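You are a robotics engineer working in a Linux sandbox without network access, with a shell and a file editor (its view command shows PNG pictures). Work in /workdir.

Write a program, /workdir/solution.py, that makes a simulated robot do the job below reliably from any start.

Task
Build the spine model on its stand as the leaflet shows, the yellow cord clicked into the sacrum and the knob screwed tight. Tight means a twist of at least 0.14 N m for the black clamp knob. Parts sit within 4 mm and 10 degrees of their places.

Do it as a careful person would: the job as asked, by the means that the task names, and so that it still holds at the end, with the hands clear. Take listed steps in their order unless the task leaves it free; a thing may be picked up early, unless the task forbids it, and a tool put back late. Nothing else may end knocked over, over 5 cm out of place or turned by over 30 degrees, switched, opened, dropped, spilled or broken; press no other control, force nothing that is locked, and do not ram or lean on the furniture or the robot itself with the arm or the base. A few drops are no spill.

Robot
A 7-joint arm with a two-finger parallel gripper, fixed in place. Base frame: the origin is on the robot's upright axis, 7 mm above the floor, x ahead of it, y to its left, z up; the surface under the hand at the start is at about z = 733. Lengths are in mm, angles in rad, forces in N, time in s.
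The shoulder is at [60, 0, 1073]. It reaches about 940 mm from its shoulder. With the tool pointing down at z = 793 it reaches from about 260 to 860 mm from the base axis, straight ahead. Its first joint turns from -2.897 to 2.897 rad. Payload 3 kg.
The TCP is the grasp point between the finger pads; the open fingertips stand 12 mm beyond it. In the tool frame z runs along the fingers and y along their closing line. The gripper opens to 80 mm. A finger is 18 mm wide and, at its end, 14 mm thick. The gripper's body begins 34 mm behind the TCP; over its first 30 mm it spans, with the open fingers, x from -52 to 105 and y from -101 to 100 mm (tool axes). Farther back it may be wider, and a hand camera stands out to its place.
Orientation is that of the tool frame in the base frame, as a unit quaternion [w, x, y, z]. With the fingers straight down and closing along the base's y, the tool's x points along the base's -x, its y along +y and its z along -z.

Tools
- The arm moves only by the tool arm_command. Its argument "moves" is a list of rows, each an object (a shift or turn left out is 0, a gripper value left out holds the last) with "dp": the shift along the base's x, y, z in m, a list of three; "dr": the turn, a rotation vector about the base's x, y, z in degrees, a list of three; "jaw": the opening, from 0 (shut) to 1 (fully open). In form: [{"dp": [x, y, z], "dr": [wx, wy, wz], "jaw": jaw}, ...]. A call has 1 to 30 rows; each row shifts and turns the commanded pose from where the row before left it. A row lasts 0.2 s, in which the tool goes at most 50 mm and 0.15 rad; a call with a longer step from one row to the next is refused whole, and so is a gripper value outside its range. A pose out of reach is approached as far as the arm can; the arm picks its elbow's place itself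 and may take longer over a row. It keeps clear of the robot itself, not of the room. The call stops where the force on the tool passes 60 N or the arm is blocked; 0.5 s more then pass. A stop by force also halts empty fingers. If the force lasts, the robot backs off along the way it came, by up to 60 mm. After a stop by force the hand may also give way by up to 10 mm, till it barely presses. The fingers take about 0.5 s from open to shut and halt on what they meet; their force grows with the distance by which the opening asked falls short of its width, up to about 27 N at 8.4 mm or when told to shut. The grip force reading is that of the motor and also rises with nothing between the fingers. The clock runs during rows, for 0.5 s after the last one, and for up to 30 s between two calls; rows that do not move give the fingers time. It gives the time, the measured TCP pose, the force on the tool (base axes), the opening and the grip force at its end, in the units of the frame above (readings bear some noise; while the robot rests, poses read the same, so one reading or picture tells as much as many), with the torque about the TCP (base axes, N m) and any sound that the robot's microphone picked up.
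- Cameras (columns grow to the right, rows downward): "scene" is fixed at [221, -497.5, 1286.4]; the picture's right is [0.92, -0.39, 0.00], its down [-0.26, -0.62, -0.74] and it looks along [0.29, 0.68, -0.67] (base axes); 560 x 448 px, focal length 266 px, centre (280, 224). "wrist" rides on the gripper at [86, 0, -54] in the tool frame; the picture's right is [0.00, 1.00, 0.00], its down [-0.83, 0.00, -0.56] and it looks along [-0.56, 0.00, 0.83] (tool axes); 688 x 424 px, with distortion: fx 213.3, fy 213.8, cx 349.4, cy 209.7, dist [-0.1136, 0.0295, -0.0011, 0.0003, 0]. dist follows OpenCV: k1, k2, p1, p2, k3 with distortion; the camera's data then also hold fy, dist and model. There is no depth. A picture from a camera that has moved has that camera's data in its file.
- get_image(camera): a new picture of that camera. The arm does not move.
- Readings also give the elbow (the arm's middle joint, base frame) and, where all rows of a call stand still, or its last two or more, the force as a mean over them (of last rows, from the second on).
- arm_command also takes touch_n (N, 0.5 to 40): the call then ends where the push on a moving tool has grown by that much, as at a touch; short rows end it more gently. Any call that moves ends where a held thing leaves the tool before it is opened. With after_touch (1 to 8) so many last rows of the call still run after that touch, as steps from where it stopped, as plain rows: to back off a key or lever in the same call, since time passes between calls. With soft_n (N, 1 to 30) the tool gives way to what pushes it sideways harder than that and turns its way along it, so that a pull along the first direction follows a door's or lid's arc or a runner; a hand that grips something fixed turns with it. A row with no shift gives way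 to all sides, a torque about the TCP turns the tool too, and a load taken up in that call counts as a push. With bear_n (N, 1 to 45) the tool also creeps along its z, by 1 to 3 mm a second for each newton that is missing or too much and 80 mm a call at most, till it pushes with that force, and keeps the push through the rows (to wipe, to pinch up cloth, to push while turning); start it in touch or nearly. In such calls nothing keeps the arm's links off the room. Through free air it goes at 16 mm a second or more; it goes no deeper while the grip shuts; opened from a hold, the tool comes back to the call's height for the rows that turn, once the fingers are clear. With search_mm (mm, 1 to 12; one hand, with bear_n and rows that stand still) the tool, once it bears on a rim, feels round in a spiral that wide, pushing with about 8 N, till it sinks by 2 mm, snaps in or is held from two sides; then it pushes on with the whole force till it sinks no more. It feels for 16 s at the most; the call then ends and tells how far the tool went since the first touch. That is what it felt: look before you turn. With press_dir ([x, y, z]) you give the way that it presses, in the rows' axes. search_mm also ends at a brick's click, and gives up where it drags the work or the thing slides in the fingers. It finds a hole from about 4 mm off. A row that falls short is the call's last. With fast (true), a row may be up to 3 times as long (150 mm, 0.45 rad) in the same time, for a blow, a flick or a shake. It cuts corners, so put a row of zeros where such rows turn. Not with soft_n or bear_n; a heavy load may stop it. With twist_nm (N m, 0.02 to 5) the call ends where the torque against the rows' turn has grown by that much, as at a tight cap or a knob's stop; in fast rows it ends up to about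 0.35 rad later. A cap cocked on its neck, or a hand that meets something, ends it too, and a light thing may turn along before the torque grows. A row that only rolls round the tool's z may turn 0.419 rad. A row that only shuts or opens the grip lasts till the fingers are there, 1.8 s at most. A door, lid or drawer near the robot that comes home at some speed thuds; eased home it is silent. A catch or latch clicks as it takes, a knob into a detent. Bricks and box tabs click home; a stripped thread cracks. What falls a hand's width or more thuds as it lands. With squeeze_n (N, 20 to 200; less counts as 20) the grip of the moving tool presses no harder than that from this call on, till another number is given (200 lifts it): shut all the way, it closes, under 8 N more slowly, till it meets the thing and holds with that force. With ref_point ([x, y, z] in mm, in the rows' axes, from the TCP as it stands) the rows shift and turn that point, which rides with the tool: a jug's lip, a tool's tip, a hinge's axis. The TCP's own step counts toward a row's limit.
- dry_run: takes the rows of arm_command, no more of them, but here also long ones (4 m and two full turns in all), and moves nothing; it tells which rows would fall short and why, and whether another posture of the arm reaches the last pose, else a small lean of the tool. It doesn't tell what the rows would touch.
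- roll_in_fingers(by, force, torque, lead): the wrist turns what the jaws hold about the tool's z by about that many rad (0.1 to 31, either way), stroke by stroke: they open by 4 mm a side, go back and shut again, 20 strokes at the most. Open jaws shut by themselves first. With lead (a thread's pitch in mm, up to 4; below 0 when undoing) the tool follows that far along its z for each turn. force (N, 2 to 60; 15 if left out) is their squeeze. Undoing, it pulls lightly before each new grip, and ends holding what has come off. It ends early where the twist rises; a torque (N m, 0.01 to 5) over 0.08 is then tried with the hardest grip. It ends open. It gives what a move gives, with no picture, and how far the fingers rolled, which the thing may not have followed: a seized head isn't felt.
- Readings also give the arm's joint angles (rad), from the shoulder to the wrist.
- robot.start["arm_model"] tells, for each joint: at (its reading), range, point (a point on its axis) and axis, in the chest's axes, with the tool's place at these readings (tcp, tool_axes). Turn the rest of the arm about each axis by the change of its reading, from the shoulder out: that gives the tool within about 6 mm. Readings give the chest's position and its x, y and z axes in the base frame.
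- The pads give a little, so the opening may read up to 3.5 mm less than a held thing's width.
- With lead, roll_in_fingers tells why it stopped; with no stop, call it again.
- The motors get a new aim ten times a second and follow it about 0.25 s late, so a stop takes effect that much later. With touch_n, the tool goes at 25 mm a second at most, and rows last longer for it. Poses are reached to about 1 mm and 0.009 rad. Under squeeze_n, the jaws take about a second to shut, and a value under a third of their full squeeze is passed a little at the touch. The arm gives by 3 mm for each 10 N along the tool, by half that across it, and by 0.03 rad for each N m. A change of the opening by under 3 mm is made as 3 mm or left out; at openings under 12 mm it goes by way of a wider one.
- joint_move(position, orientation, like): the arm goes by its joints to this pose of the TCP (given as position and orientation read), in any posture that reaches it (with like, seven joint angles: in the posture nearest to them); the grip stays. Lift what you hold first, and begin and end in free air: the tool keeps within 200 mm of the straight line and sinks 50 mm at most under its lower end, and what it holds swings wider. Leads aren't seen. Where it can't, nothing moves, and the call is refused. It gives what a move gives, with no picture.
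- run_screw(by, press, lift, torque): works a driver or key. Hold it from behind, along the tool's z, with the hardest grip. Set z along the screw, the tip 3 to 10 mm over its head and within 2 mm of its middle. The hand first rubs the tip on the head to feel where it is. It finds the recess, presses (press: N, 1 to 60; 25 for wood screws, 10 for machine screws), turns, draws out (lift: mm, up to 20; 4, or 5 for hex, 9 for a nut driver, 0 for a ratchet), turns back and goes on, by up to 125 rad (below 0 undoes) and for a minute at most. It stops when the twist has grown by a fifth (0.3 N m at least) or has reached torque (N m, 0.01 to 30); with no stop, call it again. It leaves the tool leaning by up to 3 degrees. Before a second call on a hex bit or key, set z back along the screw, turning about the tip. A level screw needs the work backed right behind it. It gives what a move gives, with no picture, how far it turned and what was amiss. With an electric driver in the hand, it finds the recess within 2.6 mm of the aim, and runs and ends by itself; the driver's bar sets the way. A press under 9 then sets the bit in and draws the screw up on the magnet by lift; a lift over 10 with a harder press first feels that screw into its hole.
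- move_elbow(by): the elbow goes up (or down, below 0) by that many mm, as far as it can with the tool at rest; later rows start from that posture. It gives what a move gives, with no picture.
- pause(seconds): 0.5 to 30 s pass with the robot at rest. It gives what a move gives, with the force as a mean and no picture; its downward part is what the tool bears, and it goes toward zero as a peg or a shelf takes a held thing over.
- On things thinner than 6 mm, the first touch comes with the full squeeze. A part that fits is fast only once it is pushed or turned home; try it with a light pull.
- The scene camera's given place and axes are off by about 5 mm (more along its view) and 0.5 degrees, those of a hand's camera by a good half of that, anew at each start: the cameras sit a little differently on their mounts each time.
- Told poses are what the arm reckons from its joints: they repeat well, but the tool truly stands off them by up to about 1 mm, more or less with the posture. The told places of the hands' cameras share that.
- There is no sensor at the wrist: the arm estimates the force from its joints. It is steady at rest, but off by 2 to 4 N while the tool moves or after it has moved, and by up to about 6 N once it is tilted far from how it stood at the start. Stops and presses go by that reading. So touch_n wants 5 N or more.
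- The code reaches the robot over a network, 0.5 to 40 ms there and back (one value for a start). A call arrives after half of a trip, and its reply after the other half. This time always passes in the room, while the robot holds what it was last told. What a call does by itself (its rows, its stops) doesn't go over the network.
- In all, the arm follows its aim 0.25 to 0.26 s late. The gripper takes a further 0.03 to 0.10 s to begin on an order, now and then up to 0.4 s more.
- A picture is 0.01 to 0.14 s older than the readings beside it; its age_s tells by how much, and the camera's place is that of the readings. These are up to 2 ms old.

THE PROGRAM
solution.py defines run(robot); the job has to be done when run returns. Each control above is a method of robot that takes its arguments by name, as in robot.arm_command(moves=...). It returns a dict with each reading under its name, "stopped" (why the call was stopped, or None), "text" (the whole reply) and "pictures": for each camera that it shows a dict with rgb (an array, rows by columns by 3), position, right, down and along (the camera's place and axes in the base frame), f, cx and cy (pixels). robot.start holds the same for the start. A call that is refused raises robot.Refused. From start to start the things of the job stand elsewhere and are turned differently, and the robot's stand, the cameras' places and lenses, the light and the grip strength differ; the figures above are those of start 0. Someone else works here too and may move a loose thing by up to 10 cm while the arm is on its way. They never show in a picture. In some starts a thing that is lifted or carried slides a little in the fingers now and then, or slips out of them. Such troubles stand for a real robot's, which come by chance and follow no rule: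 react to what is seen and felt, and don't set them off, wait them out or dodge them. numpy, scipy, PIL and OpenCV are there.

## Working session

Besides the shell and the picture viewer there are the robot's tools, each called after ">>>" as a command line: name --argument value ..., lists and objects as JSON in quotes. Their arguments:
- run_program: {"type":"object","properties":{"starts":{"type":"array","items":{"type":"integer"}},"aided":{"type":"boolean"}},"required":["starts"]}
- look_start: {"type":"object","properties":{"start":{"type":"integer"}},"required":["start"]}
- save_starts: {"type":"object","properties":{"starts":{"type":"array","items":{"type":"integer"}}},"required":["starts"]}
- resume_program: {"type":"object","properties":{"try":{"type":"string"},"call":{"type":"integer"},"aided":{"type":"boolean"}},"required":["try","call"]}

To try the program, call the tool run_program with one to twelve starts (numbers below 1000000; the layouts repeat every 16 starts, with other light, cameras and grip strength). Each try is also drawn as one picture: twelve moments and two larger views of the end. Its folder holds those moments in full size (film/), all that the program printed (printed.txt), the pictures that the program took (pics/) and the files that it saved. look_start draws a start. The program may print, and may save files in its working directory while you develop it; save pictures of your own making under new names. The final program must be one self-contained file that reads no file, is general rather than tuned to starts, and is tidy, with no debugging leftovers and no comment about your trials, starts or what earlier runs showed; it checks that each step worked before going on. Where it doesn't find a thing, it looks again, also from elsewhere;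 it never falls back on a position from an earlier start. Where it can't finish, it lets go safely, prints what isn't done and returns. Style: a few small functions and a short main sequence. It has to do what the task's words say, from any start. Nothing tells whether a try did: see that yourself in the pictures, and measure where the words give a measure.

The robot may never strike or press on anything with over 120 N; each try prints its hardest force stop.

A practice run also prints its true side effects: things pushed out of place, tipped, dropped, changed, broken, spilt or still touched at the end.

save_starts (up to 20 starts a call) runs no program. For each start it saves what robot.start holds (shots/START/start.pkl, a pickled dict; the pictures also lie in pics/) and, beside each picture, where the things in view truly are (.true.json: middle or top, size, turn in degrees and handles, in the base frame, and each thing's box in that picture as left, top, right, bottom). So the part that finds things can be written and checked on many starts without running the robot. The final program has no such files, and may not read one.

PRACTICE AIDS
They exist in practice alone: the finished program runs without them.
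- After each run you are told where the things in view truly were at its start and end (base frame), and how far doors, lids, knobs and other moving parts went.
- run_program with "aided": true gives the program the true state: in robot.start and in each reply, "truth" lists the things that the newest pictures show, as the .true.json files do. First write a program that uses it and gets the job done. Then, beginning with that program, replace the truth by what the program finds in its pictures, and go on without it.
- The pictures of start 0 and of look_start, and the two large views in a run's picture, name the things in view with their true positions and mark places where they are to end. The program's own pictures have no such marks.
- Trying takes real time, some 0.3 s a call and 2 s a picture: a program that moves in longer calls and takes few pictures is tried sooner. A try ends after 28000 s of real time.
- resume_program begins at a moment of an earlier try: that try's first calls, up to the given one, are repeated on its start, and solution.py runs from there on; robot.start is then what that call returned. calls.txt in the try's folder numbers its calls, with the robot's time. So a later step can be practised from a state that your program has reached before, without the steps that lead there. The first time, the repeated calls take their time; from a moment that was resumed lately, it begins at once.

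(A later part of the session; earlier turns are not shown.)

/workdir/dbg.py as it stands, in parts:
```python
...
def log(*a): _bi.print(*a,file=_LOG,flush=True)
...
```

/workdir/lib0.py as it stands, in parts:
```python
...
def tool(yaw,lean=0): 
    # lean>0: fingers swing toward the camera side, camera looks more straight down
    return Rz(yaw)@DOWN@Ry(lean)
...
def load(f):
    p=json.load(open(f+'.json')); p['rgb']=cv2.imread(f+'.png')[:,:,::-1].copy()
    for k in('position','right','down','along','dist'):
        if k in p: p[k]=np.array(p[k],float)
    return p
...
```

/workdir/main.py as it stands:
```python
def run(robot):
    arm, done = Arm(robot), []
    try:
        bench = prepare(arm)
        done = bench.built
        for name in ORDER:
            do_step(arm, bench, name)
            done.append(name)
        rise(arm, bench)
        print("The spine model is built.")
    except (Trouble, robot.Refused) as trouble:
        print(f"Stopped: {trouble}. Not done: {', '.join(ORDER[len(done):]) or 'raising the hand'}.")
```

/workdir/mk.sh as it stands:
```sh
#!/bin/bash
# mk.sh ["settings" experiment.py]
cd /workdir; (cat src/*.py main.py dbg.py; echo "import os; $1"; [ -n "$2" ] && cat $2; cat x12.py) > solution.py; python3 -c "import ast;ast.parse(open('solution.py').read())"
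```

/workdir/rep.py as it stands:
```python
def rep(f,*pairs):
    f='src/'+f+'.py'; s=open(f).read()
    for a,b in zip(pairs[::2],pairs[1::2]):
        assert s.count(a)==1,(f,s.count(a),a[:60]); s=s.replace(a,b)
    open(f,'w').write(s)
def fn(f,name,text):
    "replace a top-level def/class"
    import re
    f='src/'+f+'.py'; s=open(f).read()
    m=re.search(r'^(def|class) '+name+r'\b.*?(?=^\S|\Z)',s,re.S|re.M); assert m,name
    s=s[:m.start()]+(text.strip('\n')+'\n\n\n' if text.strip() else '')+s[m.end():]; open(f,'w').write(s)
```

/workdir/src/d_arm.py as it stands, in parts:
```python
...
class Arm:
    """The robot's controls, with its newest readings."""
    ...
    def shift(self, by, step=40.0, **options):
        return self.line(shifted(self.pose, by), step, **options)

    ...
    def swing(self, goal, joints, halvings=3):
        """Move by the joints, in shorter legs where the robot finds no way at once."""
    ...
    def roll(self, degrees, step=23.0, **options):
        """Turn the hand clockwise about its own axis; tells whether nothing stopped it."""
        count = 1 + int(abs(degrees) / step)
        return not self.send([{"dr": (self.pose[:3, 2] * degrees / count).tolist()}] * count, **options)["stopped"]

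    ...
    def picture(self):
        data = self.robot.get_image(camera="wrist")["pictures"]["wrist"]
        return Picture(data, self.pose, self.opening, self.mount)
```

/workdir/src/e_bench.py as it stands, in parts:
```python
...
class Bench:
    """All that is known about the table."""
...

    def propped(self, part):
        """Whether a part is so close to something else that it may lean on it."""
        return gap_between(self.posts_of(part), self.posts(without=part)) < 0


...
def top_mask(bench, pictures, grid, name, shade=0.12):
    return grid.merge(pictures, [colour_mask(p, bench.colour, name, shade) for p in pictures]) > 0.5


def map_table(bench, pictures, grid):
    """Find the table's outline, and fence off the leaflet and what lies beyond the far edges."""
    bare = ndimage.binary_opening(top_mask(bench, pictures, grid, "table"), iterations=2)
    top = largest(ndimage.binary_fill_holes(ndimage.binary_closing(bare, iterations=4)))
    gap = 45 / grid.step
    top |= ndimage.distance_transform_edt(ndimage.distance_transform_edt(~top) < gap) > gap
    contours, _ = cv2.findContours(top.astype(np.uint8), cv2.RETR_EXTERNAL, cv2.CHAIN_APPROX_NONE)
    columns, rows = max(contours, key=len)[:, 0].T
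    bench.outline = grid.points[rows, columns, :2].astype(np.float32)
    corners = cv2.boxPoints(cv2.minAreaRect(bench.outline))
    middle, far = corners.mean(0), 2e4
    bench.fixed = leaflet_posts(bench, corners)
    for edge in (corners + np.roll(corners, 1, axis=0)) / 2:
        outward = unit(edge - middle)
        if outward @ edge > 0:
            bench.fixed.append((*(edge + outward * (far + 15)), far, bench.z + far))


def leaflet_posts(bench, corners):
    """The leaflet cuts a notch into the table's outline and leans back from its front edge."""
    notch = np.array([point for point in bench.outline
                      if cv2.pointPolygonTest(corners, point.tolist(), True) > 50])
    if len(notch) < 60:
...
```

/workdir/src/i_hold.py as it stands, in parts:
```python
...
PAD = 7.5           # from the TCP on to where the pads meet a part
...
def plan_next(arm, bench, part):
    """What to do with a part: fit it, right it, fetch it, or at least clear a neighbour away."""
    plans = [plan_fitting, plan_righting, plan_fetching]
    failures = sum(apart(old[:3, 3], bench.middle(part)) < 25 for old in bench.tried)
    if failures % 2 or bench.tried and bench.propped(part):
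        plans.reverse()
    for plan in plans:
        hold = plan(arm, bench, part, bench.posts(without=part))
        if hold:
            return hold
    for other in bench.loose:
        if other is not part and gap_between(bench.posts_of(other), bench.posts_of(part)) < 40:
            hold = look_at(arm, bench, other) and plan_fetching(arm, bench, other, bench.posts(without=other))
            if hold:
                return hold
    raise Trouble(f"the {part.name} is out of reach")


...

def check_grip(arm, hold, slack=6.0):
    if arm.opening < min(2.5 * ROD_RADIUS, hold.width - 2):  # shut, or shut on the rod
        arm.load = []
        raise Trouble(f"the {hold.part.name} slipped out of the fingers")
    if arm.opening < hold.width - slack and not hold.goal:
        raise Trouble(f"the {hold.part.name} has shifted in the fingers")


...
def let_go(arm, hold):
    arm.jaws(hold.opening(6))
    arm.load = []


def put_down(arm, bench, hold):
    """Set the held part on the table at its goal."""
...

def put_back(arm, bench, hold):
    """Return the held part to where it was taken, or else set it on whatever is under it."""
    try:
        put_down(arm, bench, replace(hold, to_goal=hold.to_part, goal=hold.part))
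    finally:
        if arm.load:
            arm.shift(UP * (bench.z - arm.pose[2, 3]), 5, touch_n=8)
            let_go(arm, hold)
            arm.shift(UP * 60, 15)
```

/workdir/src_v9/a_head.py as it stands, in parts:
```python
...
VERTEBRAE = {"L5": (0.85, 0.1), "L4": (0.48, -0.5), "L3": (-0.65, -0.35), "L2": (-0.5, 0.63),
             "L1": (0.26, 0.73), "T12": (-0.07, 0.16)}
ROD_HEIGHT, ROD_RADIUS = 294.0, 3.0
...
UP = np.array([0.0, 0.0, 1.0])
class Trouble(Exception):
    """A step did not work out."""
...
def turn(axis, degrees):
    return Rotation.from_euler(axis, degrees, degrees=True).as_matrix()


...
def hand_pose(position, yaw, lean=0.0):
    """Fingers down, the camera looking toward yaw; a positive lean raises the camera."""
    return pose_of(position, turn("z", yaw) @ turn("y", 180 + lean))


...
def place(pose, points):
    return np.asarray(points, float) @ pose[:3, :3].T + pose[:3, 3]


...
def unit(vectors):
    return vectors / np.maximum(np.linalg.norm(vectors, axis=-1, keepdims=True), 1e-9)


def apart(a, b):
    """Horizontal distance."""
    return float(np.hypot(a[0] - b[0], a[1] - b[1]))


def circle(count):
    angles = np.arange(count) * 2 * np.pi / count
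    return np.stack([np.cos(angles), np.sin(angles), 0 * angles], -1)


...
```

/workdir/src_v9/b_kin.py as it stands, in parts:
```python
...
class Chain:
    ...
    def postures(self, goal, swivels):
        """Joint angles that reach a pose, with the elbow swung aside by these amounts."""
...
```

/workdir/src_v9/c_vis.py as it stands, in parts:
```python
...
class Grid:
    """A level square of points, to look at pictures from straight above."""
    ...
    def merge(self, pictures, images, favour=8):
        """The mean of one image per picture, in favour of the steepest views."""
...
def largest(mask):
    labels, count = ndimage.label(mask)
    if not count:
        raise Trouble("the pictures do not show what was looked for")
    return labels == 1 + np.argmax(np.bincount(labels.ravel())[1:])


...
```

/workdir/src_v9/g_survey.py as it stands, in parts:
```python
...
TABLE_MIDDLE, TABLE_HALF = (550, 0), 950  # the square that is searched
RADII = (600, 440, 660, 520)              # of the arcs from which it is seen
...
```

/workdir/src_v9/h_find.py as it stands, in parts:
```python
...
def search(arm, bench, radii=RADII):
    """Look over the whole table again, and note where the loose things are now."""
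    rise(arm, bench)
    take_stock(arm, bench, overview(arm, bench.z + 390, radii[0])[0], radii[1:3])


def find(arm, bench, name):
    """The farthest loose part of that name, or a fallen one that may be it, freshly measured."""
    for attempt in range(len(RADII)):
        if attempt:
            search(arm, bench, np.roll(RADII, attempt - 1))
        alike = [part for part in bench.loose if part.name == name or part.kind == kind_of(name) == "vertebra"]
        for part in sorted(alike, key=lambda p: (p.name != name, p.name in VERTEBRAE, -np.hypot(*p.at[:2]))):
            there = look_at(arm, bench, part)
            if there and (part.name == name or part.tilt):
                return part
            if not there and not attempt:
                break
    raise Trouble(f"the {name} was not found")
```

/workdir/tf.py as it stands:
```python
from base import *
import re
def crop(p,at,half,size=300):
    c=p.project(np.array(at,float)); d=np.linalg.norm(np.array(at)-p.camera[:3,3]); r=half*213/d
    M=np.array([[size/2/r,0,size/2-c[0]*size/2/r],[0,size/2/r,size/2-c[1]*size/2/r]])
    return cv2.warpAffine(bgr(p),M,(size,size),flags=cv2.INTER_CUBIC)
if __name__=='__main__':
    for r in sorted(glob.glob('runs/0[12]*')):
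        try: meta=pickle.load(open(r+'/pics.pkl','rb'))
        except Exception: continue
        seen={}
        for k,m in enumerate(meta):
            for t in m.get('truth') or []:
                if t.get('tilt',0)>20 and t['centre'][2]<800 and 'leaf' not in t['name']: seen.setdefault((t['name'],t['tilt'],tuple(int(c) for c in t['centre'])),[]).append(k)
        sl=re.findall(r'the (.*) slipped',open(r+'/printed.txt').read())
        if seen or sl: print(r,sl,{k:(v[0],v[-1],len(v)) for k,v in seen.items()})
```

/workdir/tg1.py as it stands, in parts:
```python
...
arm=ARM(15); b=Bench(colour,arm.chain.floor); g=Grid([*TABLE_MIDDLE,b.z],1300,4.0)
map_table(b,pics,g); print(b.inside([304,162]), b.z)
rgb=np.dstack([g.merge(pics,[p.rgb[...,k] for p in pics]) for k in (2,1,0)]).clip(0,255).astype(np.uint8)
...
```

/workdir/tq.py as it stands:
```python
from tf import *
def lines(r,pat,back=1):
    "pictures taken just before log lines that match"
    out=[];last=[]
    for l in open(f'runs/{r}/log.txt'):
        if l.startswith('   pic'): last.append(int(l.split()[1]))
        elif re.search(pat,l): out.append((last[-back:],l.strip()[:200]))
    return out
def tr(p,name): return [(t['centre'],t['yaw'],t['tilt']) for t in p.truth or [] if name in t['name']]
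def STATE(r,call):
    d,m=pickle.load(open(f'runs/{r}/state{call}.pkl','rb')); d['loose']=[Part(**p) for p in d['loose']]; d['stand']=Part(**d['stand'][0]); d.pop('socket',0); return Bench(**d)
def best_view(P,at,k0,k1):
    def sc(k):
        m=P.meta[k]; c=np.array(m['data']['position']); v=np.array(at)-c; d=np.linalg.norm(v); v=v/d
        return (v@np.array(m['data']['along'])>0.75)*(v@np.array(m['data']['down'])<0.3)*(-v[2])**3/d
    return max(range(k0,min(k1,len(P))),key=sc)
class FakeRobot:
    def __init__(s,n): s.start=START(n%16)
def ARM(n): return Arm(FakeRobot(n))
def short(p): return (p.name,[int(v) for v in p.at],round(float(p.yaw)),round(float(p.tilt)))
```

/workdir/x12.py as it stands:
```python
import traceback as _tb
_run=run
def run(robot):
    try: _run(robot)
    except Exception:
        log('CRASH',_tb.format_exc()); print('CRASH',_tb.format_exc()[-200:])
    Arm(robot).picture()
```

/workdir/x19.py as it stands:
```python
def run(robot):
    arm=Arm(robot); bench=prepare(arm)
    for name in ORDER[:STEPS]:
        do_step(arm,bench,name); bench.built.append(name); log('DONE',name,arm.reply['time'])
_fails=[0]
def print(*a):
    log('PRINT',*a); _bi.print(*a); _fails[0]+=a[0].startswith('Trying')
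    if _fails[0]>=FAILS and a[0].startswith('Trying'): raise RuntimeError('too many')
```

```bash
cd /workdir; cp -r src src_v10; cat rep.py; cat runs/056_start5008/printed.txt; echo ---; cat runs/056_start5005/printed.txt; echo; head -3 runs/056_start5008/calls.txt | cut -c1-300; grep -i "stop\|block\|refus" runs/056_start50*/calls.txt | cut -c1-250 | head; cat src/d_arm.py
```

```text
def rep(f,*pairs):
    f='src/'+f+'.py'; s=open(f).read()
    for a,b in zip(pairs[::2],pairs[1::2]):
        assert s.count(a)==1,(f,s.count(a),a[:60]); s=s.replace(a,b)
    open(f,'w').write(s)
def fn(f,name,text):
    "replace a top-level def/class"
    import re
    f='src/'+f+'.py'; s=open(f).read()
    m=re.search(r'^(def|class) '+name+r'\b.*?(?=^\S|\Z)',s,re.S|re.M); assert m,name
    s=s[:m.start()]+(text.strip('\n')+'\n\n\n' if text.strip() else '')+s[m.end():]; open(f,'w').write(s)
Trying again: the cord slipped out of the fingers.
Trying again: the arm was stopped while looking round.
Trying again: the grey disc has shifted in the fingers.
The spine model is built.
---
Looking again: the disc that was looked at has been moved.
The L5 was not straightened: the hand met something on its way down.
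The L5 was not straightened: the hand met something on its way down.
The L5 was not straightened: the hand met something on its way down.
The L5 was not straightened: the hand met something on its way down.
The red disc was not straightened: the hand met something on its way down.
The grey disc was not straightened: the hand met something on its way down.
The grey disc was not straightened: the hand met something on its way down.
The grey disc was not straightened: the hand met something on its way down.
The spine model is built.

1 0.9 s arm_command
2 0.9 s get_image
3 3.0 s joint_move
# ---------------------------------------------------------------- the robot

class Arm:
    """The robot's controls, with its newest readings."""

    def __init__(self, robot):
        self.robot, self.chain = robot, Chain(robot.start)
        self.mount, self.sounds = np.eye(4), ""
        self.load = []  # balls that cover the held part
        self.note(robot.start)

    def note(self, reply):
        w, x, y, z = reply["orientation"]
        self.pose = pose_of(reply["position"], Rotation.from_quat([x, y, z, w]).as_matrix())
        self.joints, self.opening = np.array(reply["joint angles"]), reply["gripper_width"]
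        self.sounds += str(reply.get("heard", ""))
        self.reply = reply
        return reply

    def send(self, rows, **options):
        return self.note(self.robot.arm_command(moves=rows, **options))

    def line(self, goal, step=40.0, radians=0.14, **options):
        """Move straight to a pose, so far each row; tells whether nothing stopped the move."""
        shift, twist = difference(self.pose, goal)
        count = 1 + int(max(np.linalg.norm(shift) / step, np.linalg.norm(twist) / radians))
        row = {"dp": (shift / count / 1000).tolist(), "dr": np.degrees(twist / count).tolist()}
        return not any(self.send([row] * min(30, count - done), **options)["stopped"]
                       for done in range(0, count, 30))

    def shift(self, by, step=40.0, **options):
        return self.line(shifted(self.pose, by), step, **options)

    def settle(self, goal, point=(0, 0, 0), within=0.35, rounds=5):
        """Bring a point that rides with the tool exactly over its place at the goal."""
        self.line(goal, 20)
        for done in range(rounds):
            miss = (place(goal, point) - place(self.pose, point)) * [1, 1, done < 2]
            blocked, askew = np.linalg.norm(difference(self.pose, goal), axis=1) > (6, np.radians(0.6))
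            if blocked or np.linalg.norm(miss * [1, 1, 0.5]) < within and not askew:
                break
            self.line(goal if askew else shifted(self.pose, miss))

    def swing(self, goal, joints, halvings=3):
        """Move by the joints, in shorter legs where the robot finds no way at once."""
        x, y, z, w = Rotation.from_matrix(goal[:3, :3]).as_quat().tolist()
        try:
            return not self.note(self.robot.joint_move(
                position=goal[:3, 3].tolist(), orientation=[w, x, y, z], like=joints.tolist()))["stopped"]
        except self.robot.Refused as refusal:
            log('REFUSED', refusal, goal[:3, 3], joints)
            if not halvings:
                return self.line(goal, touch_n=12)
        half = (self.joints + joints) / 2
        via = self.chain.frames(half[None])[0, 6]
        via[2, 3] = max(via[2, 3], min(self.pose[2, 3], goal[2, 3]))
        return self.swing(via, half, halvings - 1) and self.swing(goal, joints, halvings - 1)

    def roll(self, degrees, step=23.0, **options):
        """Turn the hand clockwise about its own axis; tells whether nothing stopped it."""
        count = 1 + int(abs(degrees) / step)
        return not self.send([{"dr": (self.pose[:3, 2] * degrees / count).tolist()}] * count, **options)["stopped"]

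    def jaws(self, opening):
        self.send([{"jaw": float(np.clip(opening / 80, 0, 1))}])

    def picture(self):
        data = self.robot.get_image(camera="wrist")["pictures"]["wrist"]
        return Picture(data, self.pose, self.opening, self.mount)
```

```bash
cd /workdir; awk '{printf "%s %s %s| ", $1,$2,substr($4,1,1)}' runs/056_start5008/calls.txt | cut -c1200-4300; echo; python3 - <<'E'
import glob,json
for f in sorted(glob.glob('/workdir/runs/056_start5008/pics/*wrist.json'),key=lambda f:int(f.split('/')[-1].split('_')[0]))[20:70]:
    d=json.load(open(f)); print(f.split('/')[-1][:4],[int(v) for v in d['position']],end='; ')
E
```

```text
a| 107 190.3 j| 108 191.6 a| 109 191.6 g| 110 194.6 a| 111 194.6 g| 112 196.8 a| 113 197.8 a| 114 197.8 g| 115 198.9 a| 116 201.0 a| 117 201.8 a| 118 202.5 a| 119 203.2 a| 120 203.9 a| 121 204.6 a| 122 205.4 a| 123 206.3 a| 124 207.4 a| 125 208.5 a| 126 210.7 a| 127 214.2 j| 128 216.1 a| 129 217.3 a| 130 217.3 g| 131 220.2 a| 132 220.2 g| 133 223.2 a| 134 223.2 g| 135 224.2 a| 136 227.1 j| 137 227.8 a| 138 227.8 g| 139 228.8 a| 140 229.5 a| 141 229.5 g| 142 232.2 j| 143 232.2 g| 144 233.5 j| 145 233.6 g| 146 234.9 j| 147 234.9 g| 148 237.4 j| 149 237.5 g| 150 238.8 j| 151 238.8 g| 152 240.9 j| 153 240.9 g| 154 250.1 a| 155 250.1 g| 156 252.7 j| 157 252.7 g| 158 254.2 j| 159 254.2 g| 160 256.2 j| 161 256.2 g| 162 259.4 j| 163 259.4 g| 164 260.9 j| 165 260.9 g| 166 262.4 j| 167 262.4 g| 168 280.7 a| 169 280.7 g| 170 283.2 j| 171 286.3 a| 172 286.3 g| 173 289.3 a| 174 289.3 g| 175 292.3 a| 176 292.3 g| 177 295.3 a| 178 295.3 g| 179 296.3 a| 180 297.0 a| 181 297.0 g| 182 301.6 j| 183 301.6 g| 184 303.7 j| 185 303.7 g| 186 305.1 j| 187 305.1 g| 188 308.3 j| 189 308.3 g| 190 309.8 j| 191 309.8 g| 192 311.1 j| 193 311.2 g| 194 321.4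 a| 195 326.3 a| 196 326.3 g| 197 327.3 a| 198 330.1 a| 199 330.9 a| 200 331.6 a| 201 332.3 a| 202 333.0 a| 203 333.8 a| 204 334.5 a| 205 335.4 a| 206 336.5 a| 207 337.7 a| 208 339.8 a| 209 342.0 j| 210 343.9 a| 211 344.6 a| 212 350.2 a| 213 350.9 a| 214 351.6 a| 215 353.1 a| 216 354.3 a| 217 354.3 g| 218 355.2 a| 219 355.2 g| 220 356.5 a| 221 361.6 a| 222 361.6 g| 223 362.6 a| 224 364.8 a| 225 365.5 a| 226 366.4 a| 227 367.5 a| 228 368.7 a| 229 370.8 a| 230 378.6 j| 231 380.7 a| 232 381.4 a| 233 382.1 a| 234 384.8 a| 235 386.8 a| 236 388.0 a| 237 389.3 a| 238 390.2 a| 239 391.6 a| 240 392.7 a| 241 393.4 a| 242 394.6 a| 243 396.7 a| 244 399.0 j| 245 399.7 a| 246 399.7 g| 247 402.7 a| 248 402.7 g| 249 405.9 a| 250 405.9 g| 251 408.9 a| 252 408.9 g| 253 410.0 a| 254 413.7 j| 255 415.9 a| 256 416.0 g| 257 418.2 a| 258 419.7 a| 259 419.7 g| 260 420.7 a| 261 422.8 a| 262 423.5 a| 263 424.2 a| 264 425.7 a| 265 426.8 a| 266 427.9 a| 267 430.1 a| 268 438.2 j| 269 439.0 a| 270 439.0 g| 271 439.7 a| 272 440.5 a| 273 441.2 a| 274 444.1 a| 275 444.9 a| 276 445.6 a| 277 446.3 a| 278 447.0 a| 279 448.5 a| 280 449.2 a| 281 450.0 a| 282 450.7 a| 283 451.4 a| 284 453.0 a| 285 453.7 a| 286 454.4 a| 287 455.7 a| 288 456.4 a| 289 457.1 a| 290 460.6 a| 291 464.2 a| 292 464.9 a| 293 471.4 a| 294 473.3 a| 295 474.7 a| 296 475.4 a| 297 477.5 a| 298 480.9 a| 299 482.2 a| 300 483.9 a| 301 483.9 g| 302 486.8 a| 303 486.9 g| 304 489.8 a| 305 489.9 g| 306 492.9 a| 307 492.9 g| 308 494.2 a| 309 501.0 j| 310 503.1 a| 311 503.1 g| 312 505.7 a| 313 507.2 a| 314 507.2 g| 315 508.2 a| 316 510.4 a| 317 511.1 a| 318 511.8 a| 319 512.5 a| 320 513.3 a| 321 514.0 a| 322 515.4 a| 323 516.5 a| 324 517.7 a| 325 519.4 a| 326 520.1 a| 327 520.8 a| 328 526.5 a| 329 527.5 a| 330 528.2 a| 331 529.7 a| 332 530.9 a| 333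 530.9 g| 334 532.0 a| 335 534.0 a| 336 540.0 j| 337 542.1 a| 338 542.1 g| 339 543.1 a| 340 545.2 a| 341 545.9 a| 342 546.6 a| 343 547.4 a| 344 548.1 a| 345 

075_ [554, -181, 1195]; 077_ [462, -339, 1195]; 080_ [554, 179, 1195]; 082_ [463, 337, 1194]; 084_ [323, 454, 1194]; 087_ [772, 120, 915]; 093_ [684, 65, 811]; 120_ [530, -78, 1105]; 122_ [477, -116, 1106]; 124_ [440, -64, 1106]; 126_ [492, -26, 1106]; 129_ [806, -102, 1054]; 133_ [752, -138, 1053]; 135_ [788, -192, 1052]; 139_ [776, -229, 1078]; 156_ [531, -78, 1105]; 159_ [477, -116, 1105]; 161_ [440, -63, 1105]; 165_ [492, -26, 1106]; 168_ [492, -26, 1178]; 171_ [586, 0, 1195]; 173_ [553, -181, 1194]; 175_ [462, -339, 1195]; 177_ [554, 180, 1194]; 179_ [463, 338, 1195]; 181_ [324, 456, 1194]; 184_ [323, 456, 1195]; 186_ [426, 0, 1195]; 188_ [404, -125, 1195]; 190_ [340, -235, 1194]; 192_ [405, 125, 1196]; 194_ [340, 235, 1195]; 196_ [242, 317, 1195]; 199_ [243, 317, 1195]; 202_ [492, -21, 1106]; 204_ [441, -64, 1106]; 206_ [478, -117, 1105]; 208_ [530, -78, 1105]; 212_ [529, -80, 1178]; 214_ [587, 0, 1194]; 216_ [555, -179, 1194]; 218_ [463, -338, 1195]; 220_ [555, 179, 1195]; 222_ [463, 338, 1195]; 224_ [322, 456, 1195]; 228_ [760, -65, 863]; 250_ [635, 9, 973]; 252_ [634, 9, 974]; 256_ [634, 102, 863]; 281_ [529, -79, 1106]; 
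```

```bash
cd /workdir; cat > x20.py <<'E'
def run(robot):
    arm=Arm(robot); height=arm.pose[2,3]; print(arm.pose[:3,3],arm.joints)
    for radius,azimuth in ((660,0),(660,-20),(660,20),(520,0)):
        pose = hand_pose(turn("z", azimuth) @ [radius, 0, 0] + [*arm.chain.shoulder[:2], height], azimuth, 12)
        q=arm.chain.postures(pose, [0])[0]
        print(arm.swing(pose,q), pose[:3,3], q, arm.reply['stopped'], arm.reply['text'][:500] if arm.reply['stopped'] else '')
E
./mk.sh "" x20.py; cat src/f_plan.py
```

```text
# ---------------------------------------------------------------- getting about

SAFE_GAP, ROOMY_GAP = 2.0, 15.0
# Where the hand may leave the table's airspace: so far toward the robot, so far to the left.
EXITS = [[(0, 0), (60, 0), (130, 0), (220, 0)],
         [(back, side) for back in (-70, 0, 90, 200) for side in (-170, -80, 80, 170)] + [(-80, 0), (-160, 0)]]


@dataclass
class Way:
    """Poses from low over the table up to travelling height, and the joint angles up there."""
    poses: list
    joints: np.ndarray
    cost: float


def gap_cost(gap):
    return np.inf if gap < SAFE_GAP else max(ROOMY_GAP - gap, 0) ** 2 / 30


def rise_needed(bench, pose, carried):
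    """How far under travelling height the hand is; up there all that it carries clears the rod."""
    hang = max(radius - pose[2, :3] @ (x, y, z) for x, y, z, radius in carried)
    return max(bench.tip[2] + 45 + hang - pose[2, 3], 0)


def way_up(chain, bench, joints, poses, posts, opening, load=()):
    """The clearest way through these poses and on upward, from one of these postures, or None.

    The load counts only past the given poses, where it has come free."""
    posts = posts[np.hypot(*(posts[:, :2] - poses[0][:2, 3]).T) - posts[:, 2] < 650]
    fingers, given, last = finger_balls(opening), len(poses), poses[-1]
    if len(joints):
        joints = joints[chain.clearance(joints, posts, fingers) >= SAFE_GAP]
    if not len(joints):
        return None
    carried = fingers + list(load)
    rise = rise_needed(bench, last, carried)
    radial = turn("z", bearing(last[:3, 3] - chain.shoulder))
    best = Way([], joints[0], np.inf)
    for exits in EXITS:
        shifts = [radial @ [-back, side, rise] for back, side in exits]
        paths = np.array([poses + [shifted(last, shift * (k / 16) ** 2) for k in range(2, 17)] for shift in shifts])
        steps, possible = chain.follow(np.repeat(joints, len(exits), 0), np.tile(paths, (len(joints), 1, 1, 1)))
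        for index in np.flatnonzero(possible):
            swivel, elbow = np.abs(steps[index, :, 2:4]).max(0)
            cost = swivel ** 2 + 12 * max(elbow - 2.8, 0) + np.hypot(*exits[index % len(exits)]) / 300
            if cost >= best.cost:
                continue
            low = chain.clearance(steps[index, :given], posts, fingers).min()
            high = chain.clearance(steps[index, given:], posts, carried)
            cost += gap_cost(low) / 2 + gap_cost(high.min()) / 2 + gap_cost(high[3:].min())
            if cost < best.cost:
                best = Way([*poses, paths[index % len(exits), -1]], steps[index, -1], cost)
        if best.cost < 3:
            break
    return best if best.poses else None


def way_to(chain, bench, poses, posts, opening, load=()):
    joints = chain.postures(poses[-1], (0, 0.35, -0.35, 0.8, -0.8, 1.3, -1.3))
    if len(joints):
        steps, possible = chain.follow(joints, np.tile(poses[::-1], (len(joints), 1, 1, 1)))
        joints = steps[possible, -1]
    return way_up(chain, bench, joints, poses, posts, opening, load)


def rise(arm, bench):
    """Go up to travelling height; a hand that is hemmed in feels its way up, or else toward easier reach."""
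    free = True
    for _ in range(20):
        if rise_needed(bench, arm.pose, finger_balls(arm.opening) + arm.load) < 3:
            return
        way = free and way_up(arm.chain, bench, arm.joints[None], [arm.pose], bench.posts(), arm.opening, arm.load)
        level, outward = arm.pose[2, 3], (arm.pose[:3, 3] - arm.chain.shoulder) * [1, 1, 0]
        free = arm.line(way.poses[-1]) if way else arm.shift(UP * 25, 5, touch_n=20)
        if arm.pose[2, 3] < level + 2:
            arm.shift(unit(unit(outward) * 480 - outward) * 15, 3, touch_n=8)
    raise Trouble("the way up is not free")


def line_is_clear(arm, bench, poses):
    """Whether the hand can go straight to the first pose, and then on through the others."""
    path = np.array([[*poses_between(arm.pose, poses[0], 30), *poses]])
    (steps,), (possible,) = arm.chain.follow(arm.joints[None], path)
    posts, fingers = bench.posts(), finger_balls(arm.opening)
    gaps = arm.chain.clearance(steps[:30], posts, fingers + arm.load)
    return (possible and np.abs(steps[29:, 2]).max() < 0.6
            and gaps.min() >= max(min(ROOMY_GAP, gaps[0], gaps[-1]), SAFE_GAP)
            and arm.chain.clearance(steps[30:], posts, fingers).min() >= SAFE_GAP)


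def travel(arm, bench, way):
    """Go to the highest of a way's given poses: straight if that is clear, else over the top."""
    if not line_is_clear(arm, bench, way.poses[-2::-1]):
        rise(arm, bench)
        if not arm.swing(way.poses[-1], way.joints):
            raise Trouble("the arm was stopped on its way across")
    if not arm.line(way.poses[-2]):
        raise Trouble("the arm was stopped on its way")


def go_to(arm, bench, poses):
    """Go to the first of these poses that is well clear of everything; returns it, or None."""
    posts = bench.posts()
    for pose in poses:
        way = way_to(arm.chain, bench, [pose], posts, arm.opening, arm.load)
        if way and way.cost < 2:
            travel(arm, bench, way)
            return pose
    return None


def look_from(arm, bench, poses):
    return None if go_to(arm, bench, poses) is None else arm.picture()


def camera_at(position, yaw, lean):
    pose = hand_pose(position, yaw, lean)
    return shifted(pose, pose[:3, :3] @ [-86, 0, 54])


def over(arm, point, distances):
    """Poses that put the camera straight over a point, those with the least turning first."""
    azimuth = bearing(point - arm.chain.shoulder)
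    now = bearing(arm.pose[:3, 1]) - 90 - bearing(arm.pose[:3, 3] - arm.chain.shoulder)
    yaws = sorted(range(-90, 181, 45), key=lambda yaw: abs(wrap(yaw - now)) + abs(yaw) / 2)
    for distance, lean, yaw in product(distances, (20, 35), yaws):
        yield camera_at(point + UP * distance, azimuth + yaw, lean)


def look_round(arm, bench, tip, count):
    """Pictures of a pole's tip from so many sides, a quarter turn apart."""
    azimuth, pictures = bearing(tip - arm.chain.shoulder), []
    for side in (-90, 0, 90, 180)[::1 if arm.joints[6] > -0.8 else -1]:
        yaws = azimuth + side + np.array([0, 20, -20])
        pictures += filter(None, [look_from(arm, bench, (
            camera_at(tip + turn("z", yaw) @ [-45, 0, height], yaw, lean)
            for height, lean, yaw in product((75, 110, 150), (0, -12, 20), yaws)))])
        if len(pictures) == count:
            break
    if len(pictures) < 2:
        raise Trouble("there is no room to look from two sides")
    return pictures
```

>>> resume_program --try "056_start5008" --call 169

```text
start 5008: the program ran to its end; ended at 291 s after 5 calls; force stops 0; side effects: none; picture: runs/058_start5008/film.png
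truly, at the start (base frame, mm): model stand middle [476.0, -76.0, 881.0], turned 113.0 degrees; model sacrum middle [695.0, 102.0, 758.0], turned 25.0 degrees; grey spinal disc middle [583.0, -302.0, 738.0], turned 54.0 degrees; red tipped vertebra middle [691.0, 583.0, 748.0], turned -140.0 degrees; red spinal disc middle [522.0, 139.0, 738.0], turned 126.0 degrees; orange tipped vertebra middle [374.0, 278.0, 748.0], turned -131.0 degrees; grey spinal disc middle [747.0, -256.0, 738.0], turned 84.0 degrees; green tipped vertebra middle [735.0, 262.0, 748.0], turned -48.0 degrees; grey spinal disc middle [443.0, -224.0, 738.0], turned -115.0 degrees; blue tipped vertebra middle [875.0, -210.0, 748.0], turned -152.0 degrees; grey spinal disc middle [721.0, -66.0, 738.0], turned 148.0 degrees; purple tipped vertebra middle [355.0, 485.0, 748.0], turned -48.0 degrees; grey spinal disc middle [794.0, 8.0, 738.0], turned -26.0 degrees; black tipped vertebra middle [619.0, 386.0, 748.0], turned 32.0 degrees; yellow spinal cord rod middle [798.0, -147.0, 861.0], turned 13.0 degrees; black clamp knob middle [811.0, -81.0, 742.0], turned -99.0 degrees
truly, at the end (base frame, mm): model stand middle [476.0, -76.0, 881.0], turned 113.0 degrees; model sacrum middle [474.0, -77.0, 774.0], turned 111.0 degrees; grey spinal disc middle [583.0, -302.0, 738.0], turned 54.0 degrees; red tipped vertebra middle [691.0, 583.0, 748.0], turned -140.0 degrees; red spinal disc middle [522.0, 139.0, 738.0], turned 126.0 degrees; orange tipped vertebra middle [374.0, 278.0, 748.0], turned -131.0 degrees; grey spinal disc middle [747.0, -256.0, 738.0], turned 84.0 degrees; green tipped vertebra middle [735.0, 262.0, 748.0], turned -48.0 degrees; grey spinal disc middle [443.0, -224.0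, 738.0], turned -115.0 degrees; blue tipped vertebra middle [875.0, -210.0, 748.0], turned -152.0 degrees; grey spinal disc middle [721.0, -66.0, 738.0], turned 148.0 degrees; purple tipped vertebra middle [355.0, 485.0, 748.0], turned -48.0 degrees; grey spinal disc middle [794.0, 8.0, 738.0], turned -26.0 degrees; black tipped vertebra middle [619.0, 386.0, 748.0], turned 32.0 degrees; yellow spinal cord rod middle [811.0, 5.0, 748.0], turned -108.0 degrees; black clamp knob middle [811.0, -81.0, 742.0], turned -99.0 degrees
[ 279.8  380.5 1123.8] [ 1.07 -0.23 -0.02  2.15 -0.    1.43  0.01]
False [ 720.     0.  1123.8] [-0.    0.51  0.    1.18  0.    1.66  0.  ] the held thing left the tool; the commanded pose is now the measured one time: 283.1
position: [704.4, 49.0, 1129.4]
orientation: [-0.107, -0.041, 0.993, -0.004]
force: [-0.4, -3.8, 1.8]
moment: [0.38, -0.06, -0.14]
gripper_width: 0.0
finger_force: 32.5
joint angles: [0.084, 0.452, -0.009, 1.257, 0.003, 1.648, -0.007]
elbow: [270.9, 17.1, 1321.0]
chest position: [0.3, -1.0, 1073.0]
chest axes: [[1.0, -0.0006, -0.0004], [0.0006, 1.0, 0.0007], [0.0004, -0.0007, 1.0]]
heard: thud, thud
stopped: the held thing left the tool; the commanded pose is now the measured one
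True [ 680.2  -225.73 1123.8 ] [-0.35  0.51  0.    1.18  0.    1.66  0.  ] None 
True [ 680.2   225.73 1123.8 ] [0.35 0.51 0.   1.18 0.   1.66 0.  ] None 
True [ 580.     0.  1123.8] [0.   0.01 0.   1.88 0.   1.46 0.  ] None
```

```bash
cd /workdir; python3 - <<'E'
import cv2,numpy as np
ims=[cv2.imread(f'runs/056_start5008/pics/{k}_wrist.png') for k in (139,156,171,208)]
cv2.imwrite('v/m.png',np.vstack([np.hstack(ims[:2]),np.hstack(ims[2:])]))
E
```

```text
(no output)
```

View /workdir/v/m.png

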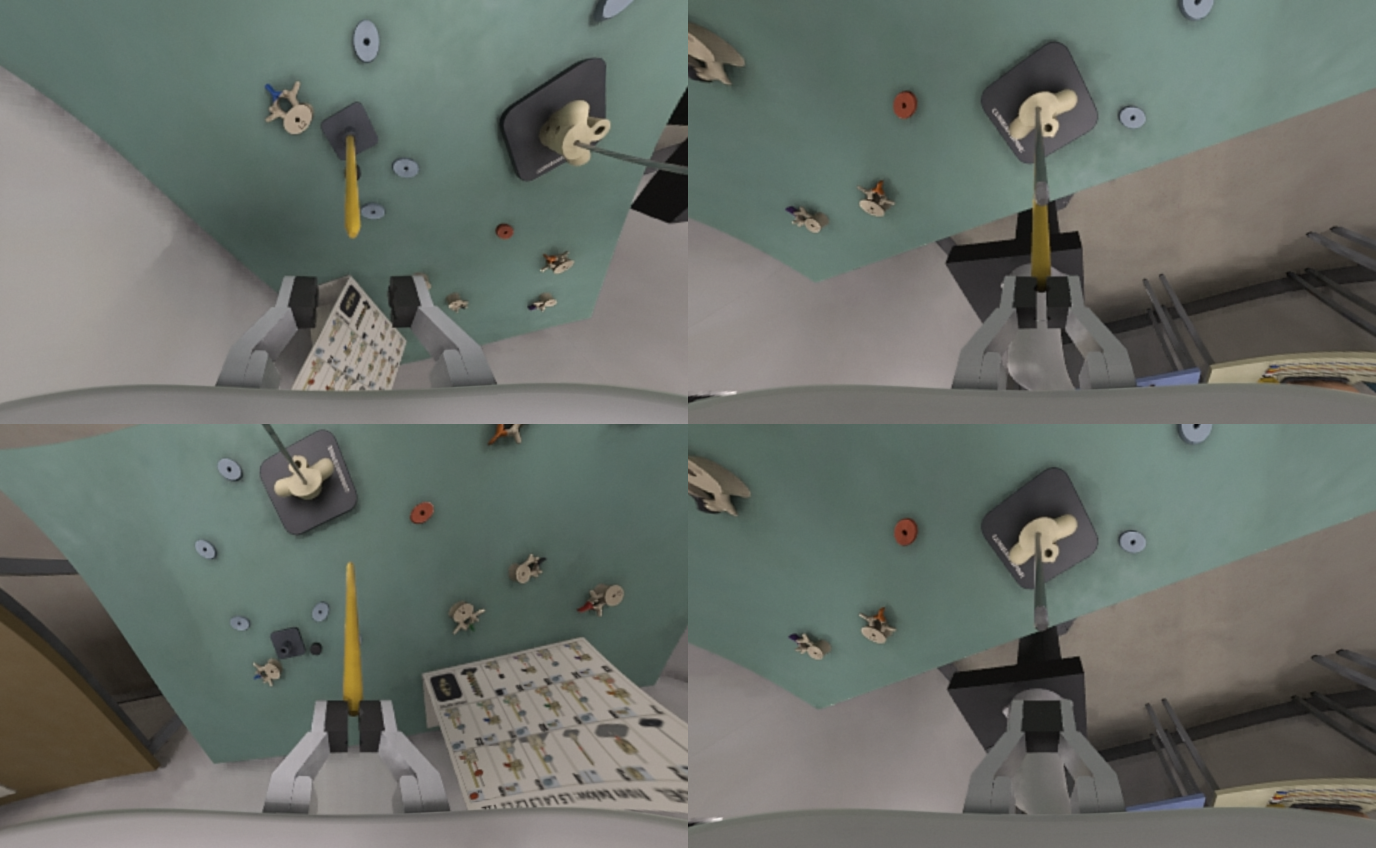

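```bash
cd /workdir; diff -rq src src_v10; cat > ed5.py <<'E'
from rep import *
import re
fn('e_bench','map_table','''
def map_table(bench, pictures, grid):
    """Find the table's outline, and fence off the leaflet and what lies beyond the far edges."""
    bare = ndimage.binary_opening(top_mask(bench, pictures, grid, "table"), iterations=2)
    top = largest(ndimage.binary_fill_holes(ndimage.binary_closing(bare, iterations=4)))
    gap = 45 / grid.step
    top |= ndimage.distance_transform_edt(ndimage.distance_transform_edt(~top) < gap) > gap
    hull = cv2.fillConvexPoly(top.astype(np.uint8), cv2.convexHull(np.argwhere(top)[:, ::-1].astype(np.int32)), 1) > 0
    seen = grid.merge(pictures, [picture.free for picture in pictures]) > 0.5
    leaflet = largest(ndimage.binary_opening(hull & seen & ~top, iterations=5))
    top |= hull & (ndimage.distance_transform_edt(~leaflet) > gap)  # other notches are parts, or out of view
    contours, _ = cv2.findContours(top.astype(np.uint8), cv2.RETR_EXTERNAL, cv2.CHAIN_APPROX_NONE)
    columns, rows = max(contours, key=len)[:, 0].T
    bench.outline = grid.points[rows, columns, :2].astype(np.float32)
    corners = cv2.boxPoints(cv2.minAreaRect(bench.outline))
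    middle, far = corners.mean(0), 2e4
    bench.fixed = leaflet_posts(bench, corners)
    for edge in (corners + np.roll(corners, 1, axis=0)) / 2:
        outward = unit(edge - middle)
        if outward @ edge > 0:
            bench.fixed.append((*(edge + outward * (far + 15)), far, bench.z + far))
''')
rep('e_bench','''    def propped(self, part):''','''    def failures(self, part):
        """How often the hand has gone for a part in vain."""
        return sum(apart(pose[:3, 3], self.middle(part)) < 25 for pose in self.tried)

    def propped(self, part):''')
rep('i_hold','''    failures = sum(apart(old[:3, 3], bench.middle(part)) < 25 for old in bench.tried)
    if failures % 2 or''','''    if bench.failures(part) % 2 or''')
rep('h_find','''    for attempt in range(len(RADII)):
        if attempt:
            search(arm, bench, np.roll''','''    def rank(part):
        return part.name != name, part.name in VERTEBRAE, bench.failures(part) // 2, -np.hypot(*part.at[:2])

    for attempt in range(len(RADII)):
        if attempt:
            search(arm, bench, np.roll''',
'sorted(alike, key=lambda p: (p.name != name, p.name in VERTEBRAE, -np.hypot(*p.at[:2])))','sorted(alike, key=rank)')
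fn('i_hold','check_grip','''
def check_grip(arm, bench, hold, slack=6.0):
    """Fingers that have lost their part are shut, or shut on the rod."""
    at_rod = apart(place(arm.pose, UP * PAD), bench.tip) < 20 and arm.pose[2, 3] < bench.tip[2] + 15
    if arm.opening < (2.5 * ROD_RADIUS if at_rod else 1.5):
        arm.load = []
        raise Trouble(f"the {hold.part.name} slipped out of the fingers")
    if arm.opening < hold.width - slack and not hold.goal:
        raise Trouble(f"the {hold.part.name} has shifted in the fingers")
''')
fn('i_hold','put_back','''
def put_back(arm, bench, hold):
    """Return the held part to where it was taken, or else set it on whatever is under it."""
    hold = replace(hold, to_goal=hold.to_part, goal=hold.part)
    try:
        put_down(arm, bench, hold)
    finally:
        if arm.load:
            check_grip(arm, bench, hold)
            arm.shift(UP * (bench.z - arm.pose[2, 3]), 5, touch_n=8)
            let_go(arm, hold)
            arm.shift(UP * 60, 15)
''')
for f in 'i_hold','j_fit':
    s=open(f'src/{f}.py').read().replace('check_grip(arm, hold','check_grip(arm, bench, hold'); open(f'src/{f}.py','w').write(s)
E
grep -n "^def find(" src/*.py; python3 ed5.py; grep -n "check_grip" src/*.py; ls runs | tail -45 | tr '\n' ' '
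```

```text
src/h_find.py:116:def find(arm, bench, name):
src/i_hold.py:280:def check_grip(arm, bench, hold, slack=6.0):
src/i_hold.py:311:    check_grip(arm, bench, hold)
src/i_hold.py:315:    check_grip(arm, bench, hold)
src/i_hold.py:330:            check_grip(arm, bench, hold)
src/j_fit.py:19:        check_grip(arm, bench, hold)
src/j_fit.py:154:    check_grip(arm, bench, hold, 1.2)
047_start118 047_start119 047_start120 047_start121 047_start122 047_start123 047_start124 047_start125 047_start126 048_start4000 048_start4001 048_start4002 048_start4003 048_start4004 048_start4005 048_start4006 048_start4007 048_start4008 048_start4009 048_start4010 048_start4011 049_start4001 050_start4001 051_start4001 052_start4003 053_start4009 054_start4012 054_start4013 054_start4014 055_start4013 055_start4014 056_start5000 056_start5001 056_start5002 056_start5003 056_start5004 056_start5005 056_start5006 056_start5007 056_start5008 056_start5009 056_start5010 056_start5011 057_start5007 058_start5008 
```

```bash
cd /workdir; diff -rq src src_v10; cat > tg2.py <<'E'
from tq import *
import os,re as _re
old={}; exec(''.join(open(f).read() for f in sorted(glob.glob('src_v10/*.py'))),old); old['log']=lambda *a:0
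runs={}
for d in sorted(glob.glob('runs/0[45]*_start*')):
    r=d.split('/')[1]; n=int(r.split('start')[1])
    if os.path.exists(d+'/pics.pkl') and os.path.exists(d+'/log.txt'):
        L=open(d+'/log.txt').readlines()[:40]
        if L and L[0].startswith('   > 0 0.0') and any(l.startswith('parts') for l in L): runs[n%16]=(r,n)
tiles=[]
for k,(r,n) in sorted(runs.items()):
    P=RUN(r); P.mount=np.eye(4); last=lines(r,'^parts')[0][0][0]; pics=P[0:last+1]
    colour=np.median(pics[1].colour[30:250, 170:520].reshape(-1, 3), axis=0)
    z=pics[1].tool[2,3]-390; b=Bench(colour,z); b0=Bench(colour,z); g=Grid([*TABLE_MIDDLE,z],1300,4.0)
    t=time.time(); map_table(b,pics,g); t=time.time()-t; old['map_table'](b0,pics,g)
    f,f0=np.array(b.fixed),np.array(b0.fixed)
    print(k,r,'%.1fs'%t,len(f),len(f0),'leaflet moved',np.abs(f[:104]-f0[:104]).max().round(1))
    rgb=np.dstack([g.merge(pics,[p.rgb[...,c] for p in pics]) for c in (2,1,0)]).clip(0,255).astype(np.uint8)
    px=lambda p: ((np.array(p)[...,:2]-g.points[0,0,:2])/4).astype(np.int32)
    cv2.polylines(rgb,[px(b0.outline)],True,(255,255,0),1); cv2.polylines(rgb,[px(b.outline)],True,(0,0,255),2)
    for p in px(f[:13]): cv2.circle(rgb,tuple(p.tolist()),2,(255,0,0),-1)
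    tiles.append(cv2.resize(rgb[60:600,190:520],None,fx=.62,fy=.62,interpolation=cv2.INTER_AREA))
tiles+=[0*tiles[0]]*(18-len(tiles)); cv2.imwrite('v/m.png',np.vstack([np.hstack(tiles[i:i+6]) for i in (0,6,12)]))
E
python3 tg2.py
```

```text
Files src/e_bench.py and src_v10/e_bench.py differ
Files src/h_find.py and src_v10/h_find.py differ
Files src/i_hold.py and src_v10/i_hold.py differ
Files src/j_fit.py and src_v10/j_fit.py differ
0 048_start4000 0.8s 107 107 leaflet moved 0.1
1 048_start4001 0.8s 107 107 leaflet moved 0.0
2 048_start4002 0.5s 107 107 leaflet moved 11.8
3 048_start4003 0.6s 107 107 leaflet moved 0.2
4 048_start4004 0.6s 107 107 leaflet moved 0.2
5 048_start4005 0.7s 107 107 leaflet moved 0.3
6 048_start4006 0.6s 107 107 leaflet moved 645.9
7 048_start4007 0.7s 107 107 leaflet moved 0.3
8 048_start4008 0.7s 107 107 leaflet moved 0.0
9 048_start4009 0.5s 107 107 leaflet moved 0.0
10 048_start4010 0.7s 107 107 leaflet moved 0.0
11 048_start4011 0.7s 107 107 leaflet moved 0.0
12 054_start4012 0.6s 107 107 leaflet moved 0.7
13 055_start4013 0.6s 107 107 leaflet moved 0.3
14 055_start4014 0.5s 107 107 leaflet moved 0.0
15 057_start5007 0.6s 107 107 leaflet moved 4.0
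```

View /workdir/v/m.png

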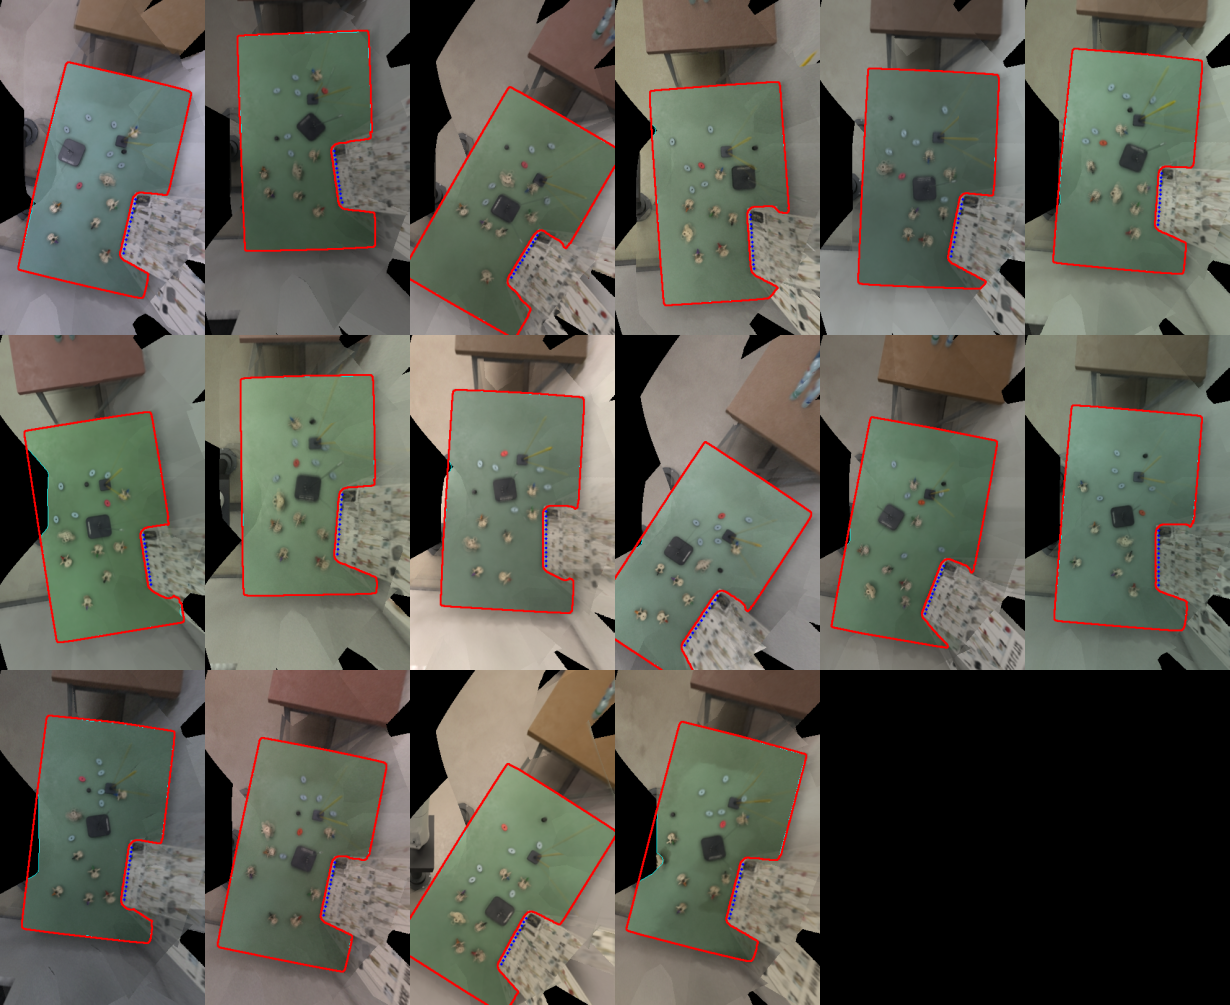

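```bash
cd /workdir; ./mk.sh "STEPS=5; FAILS=4" x19.py
```

```text
(no output)
```

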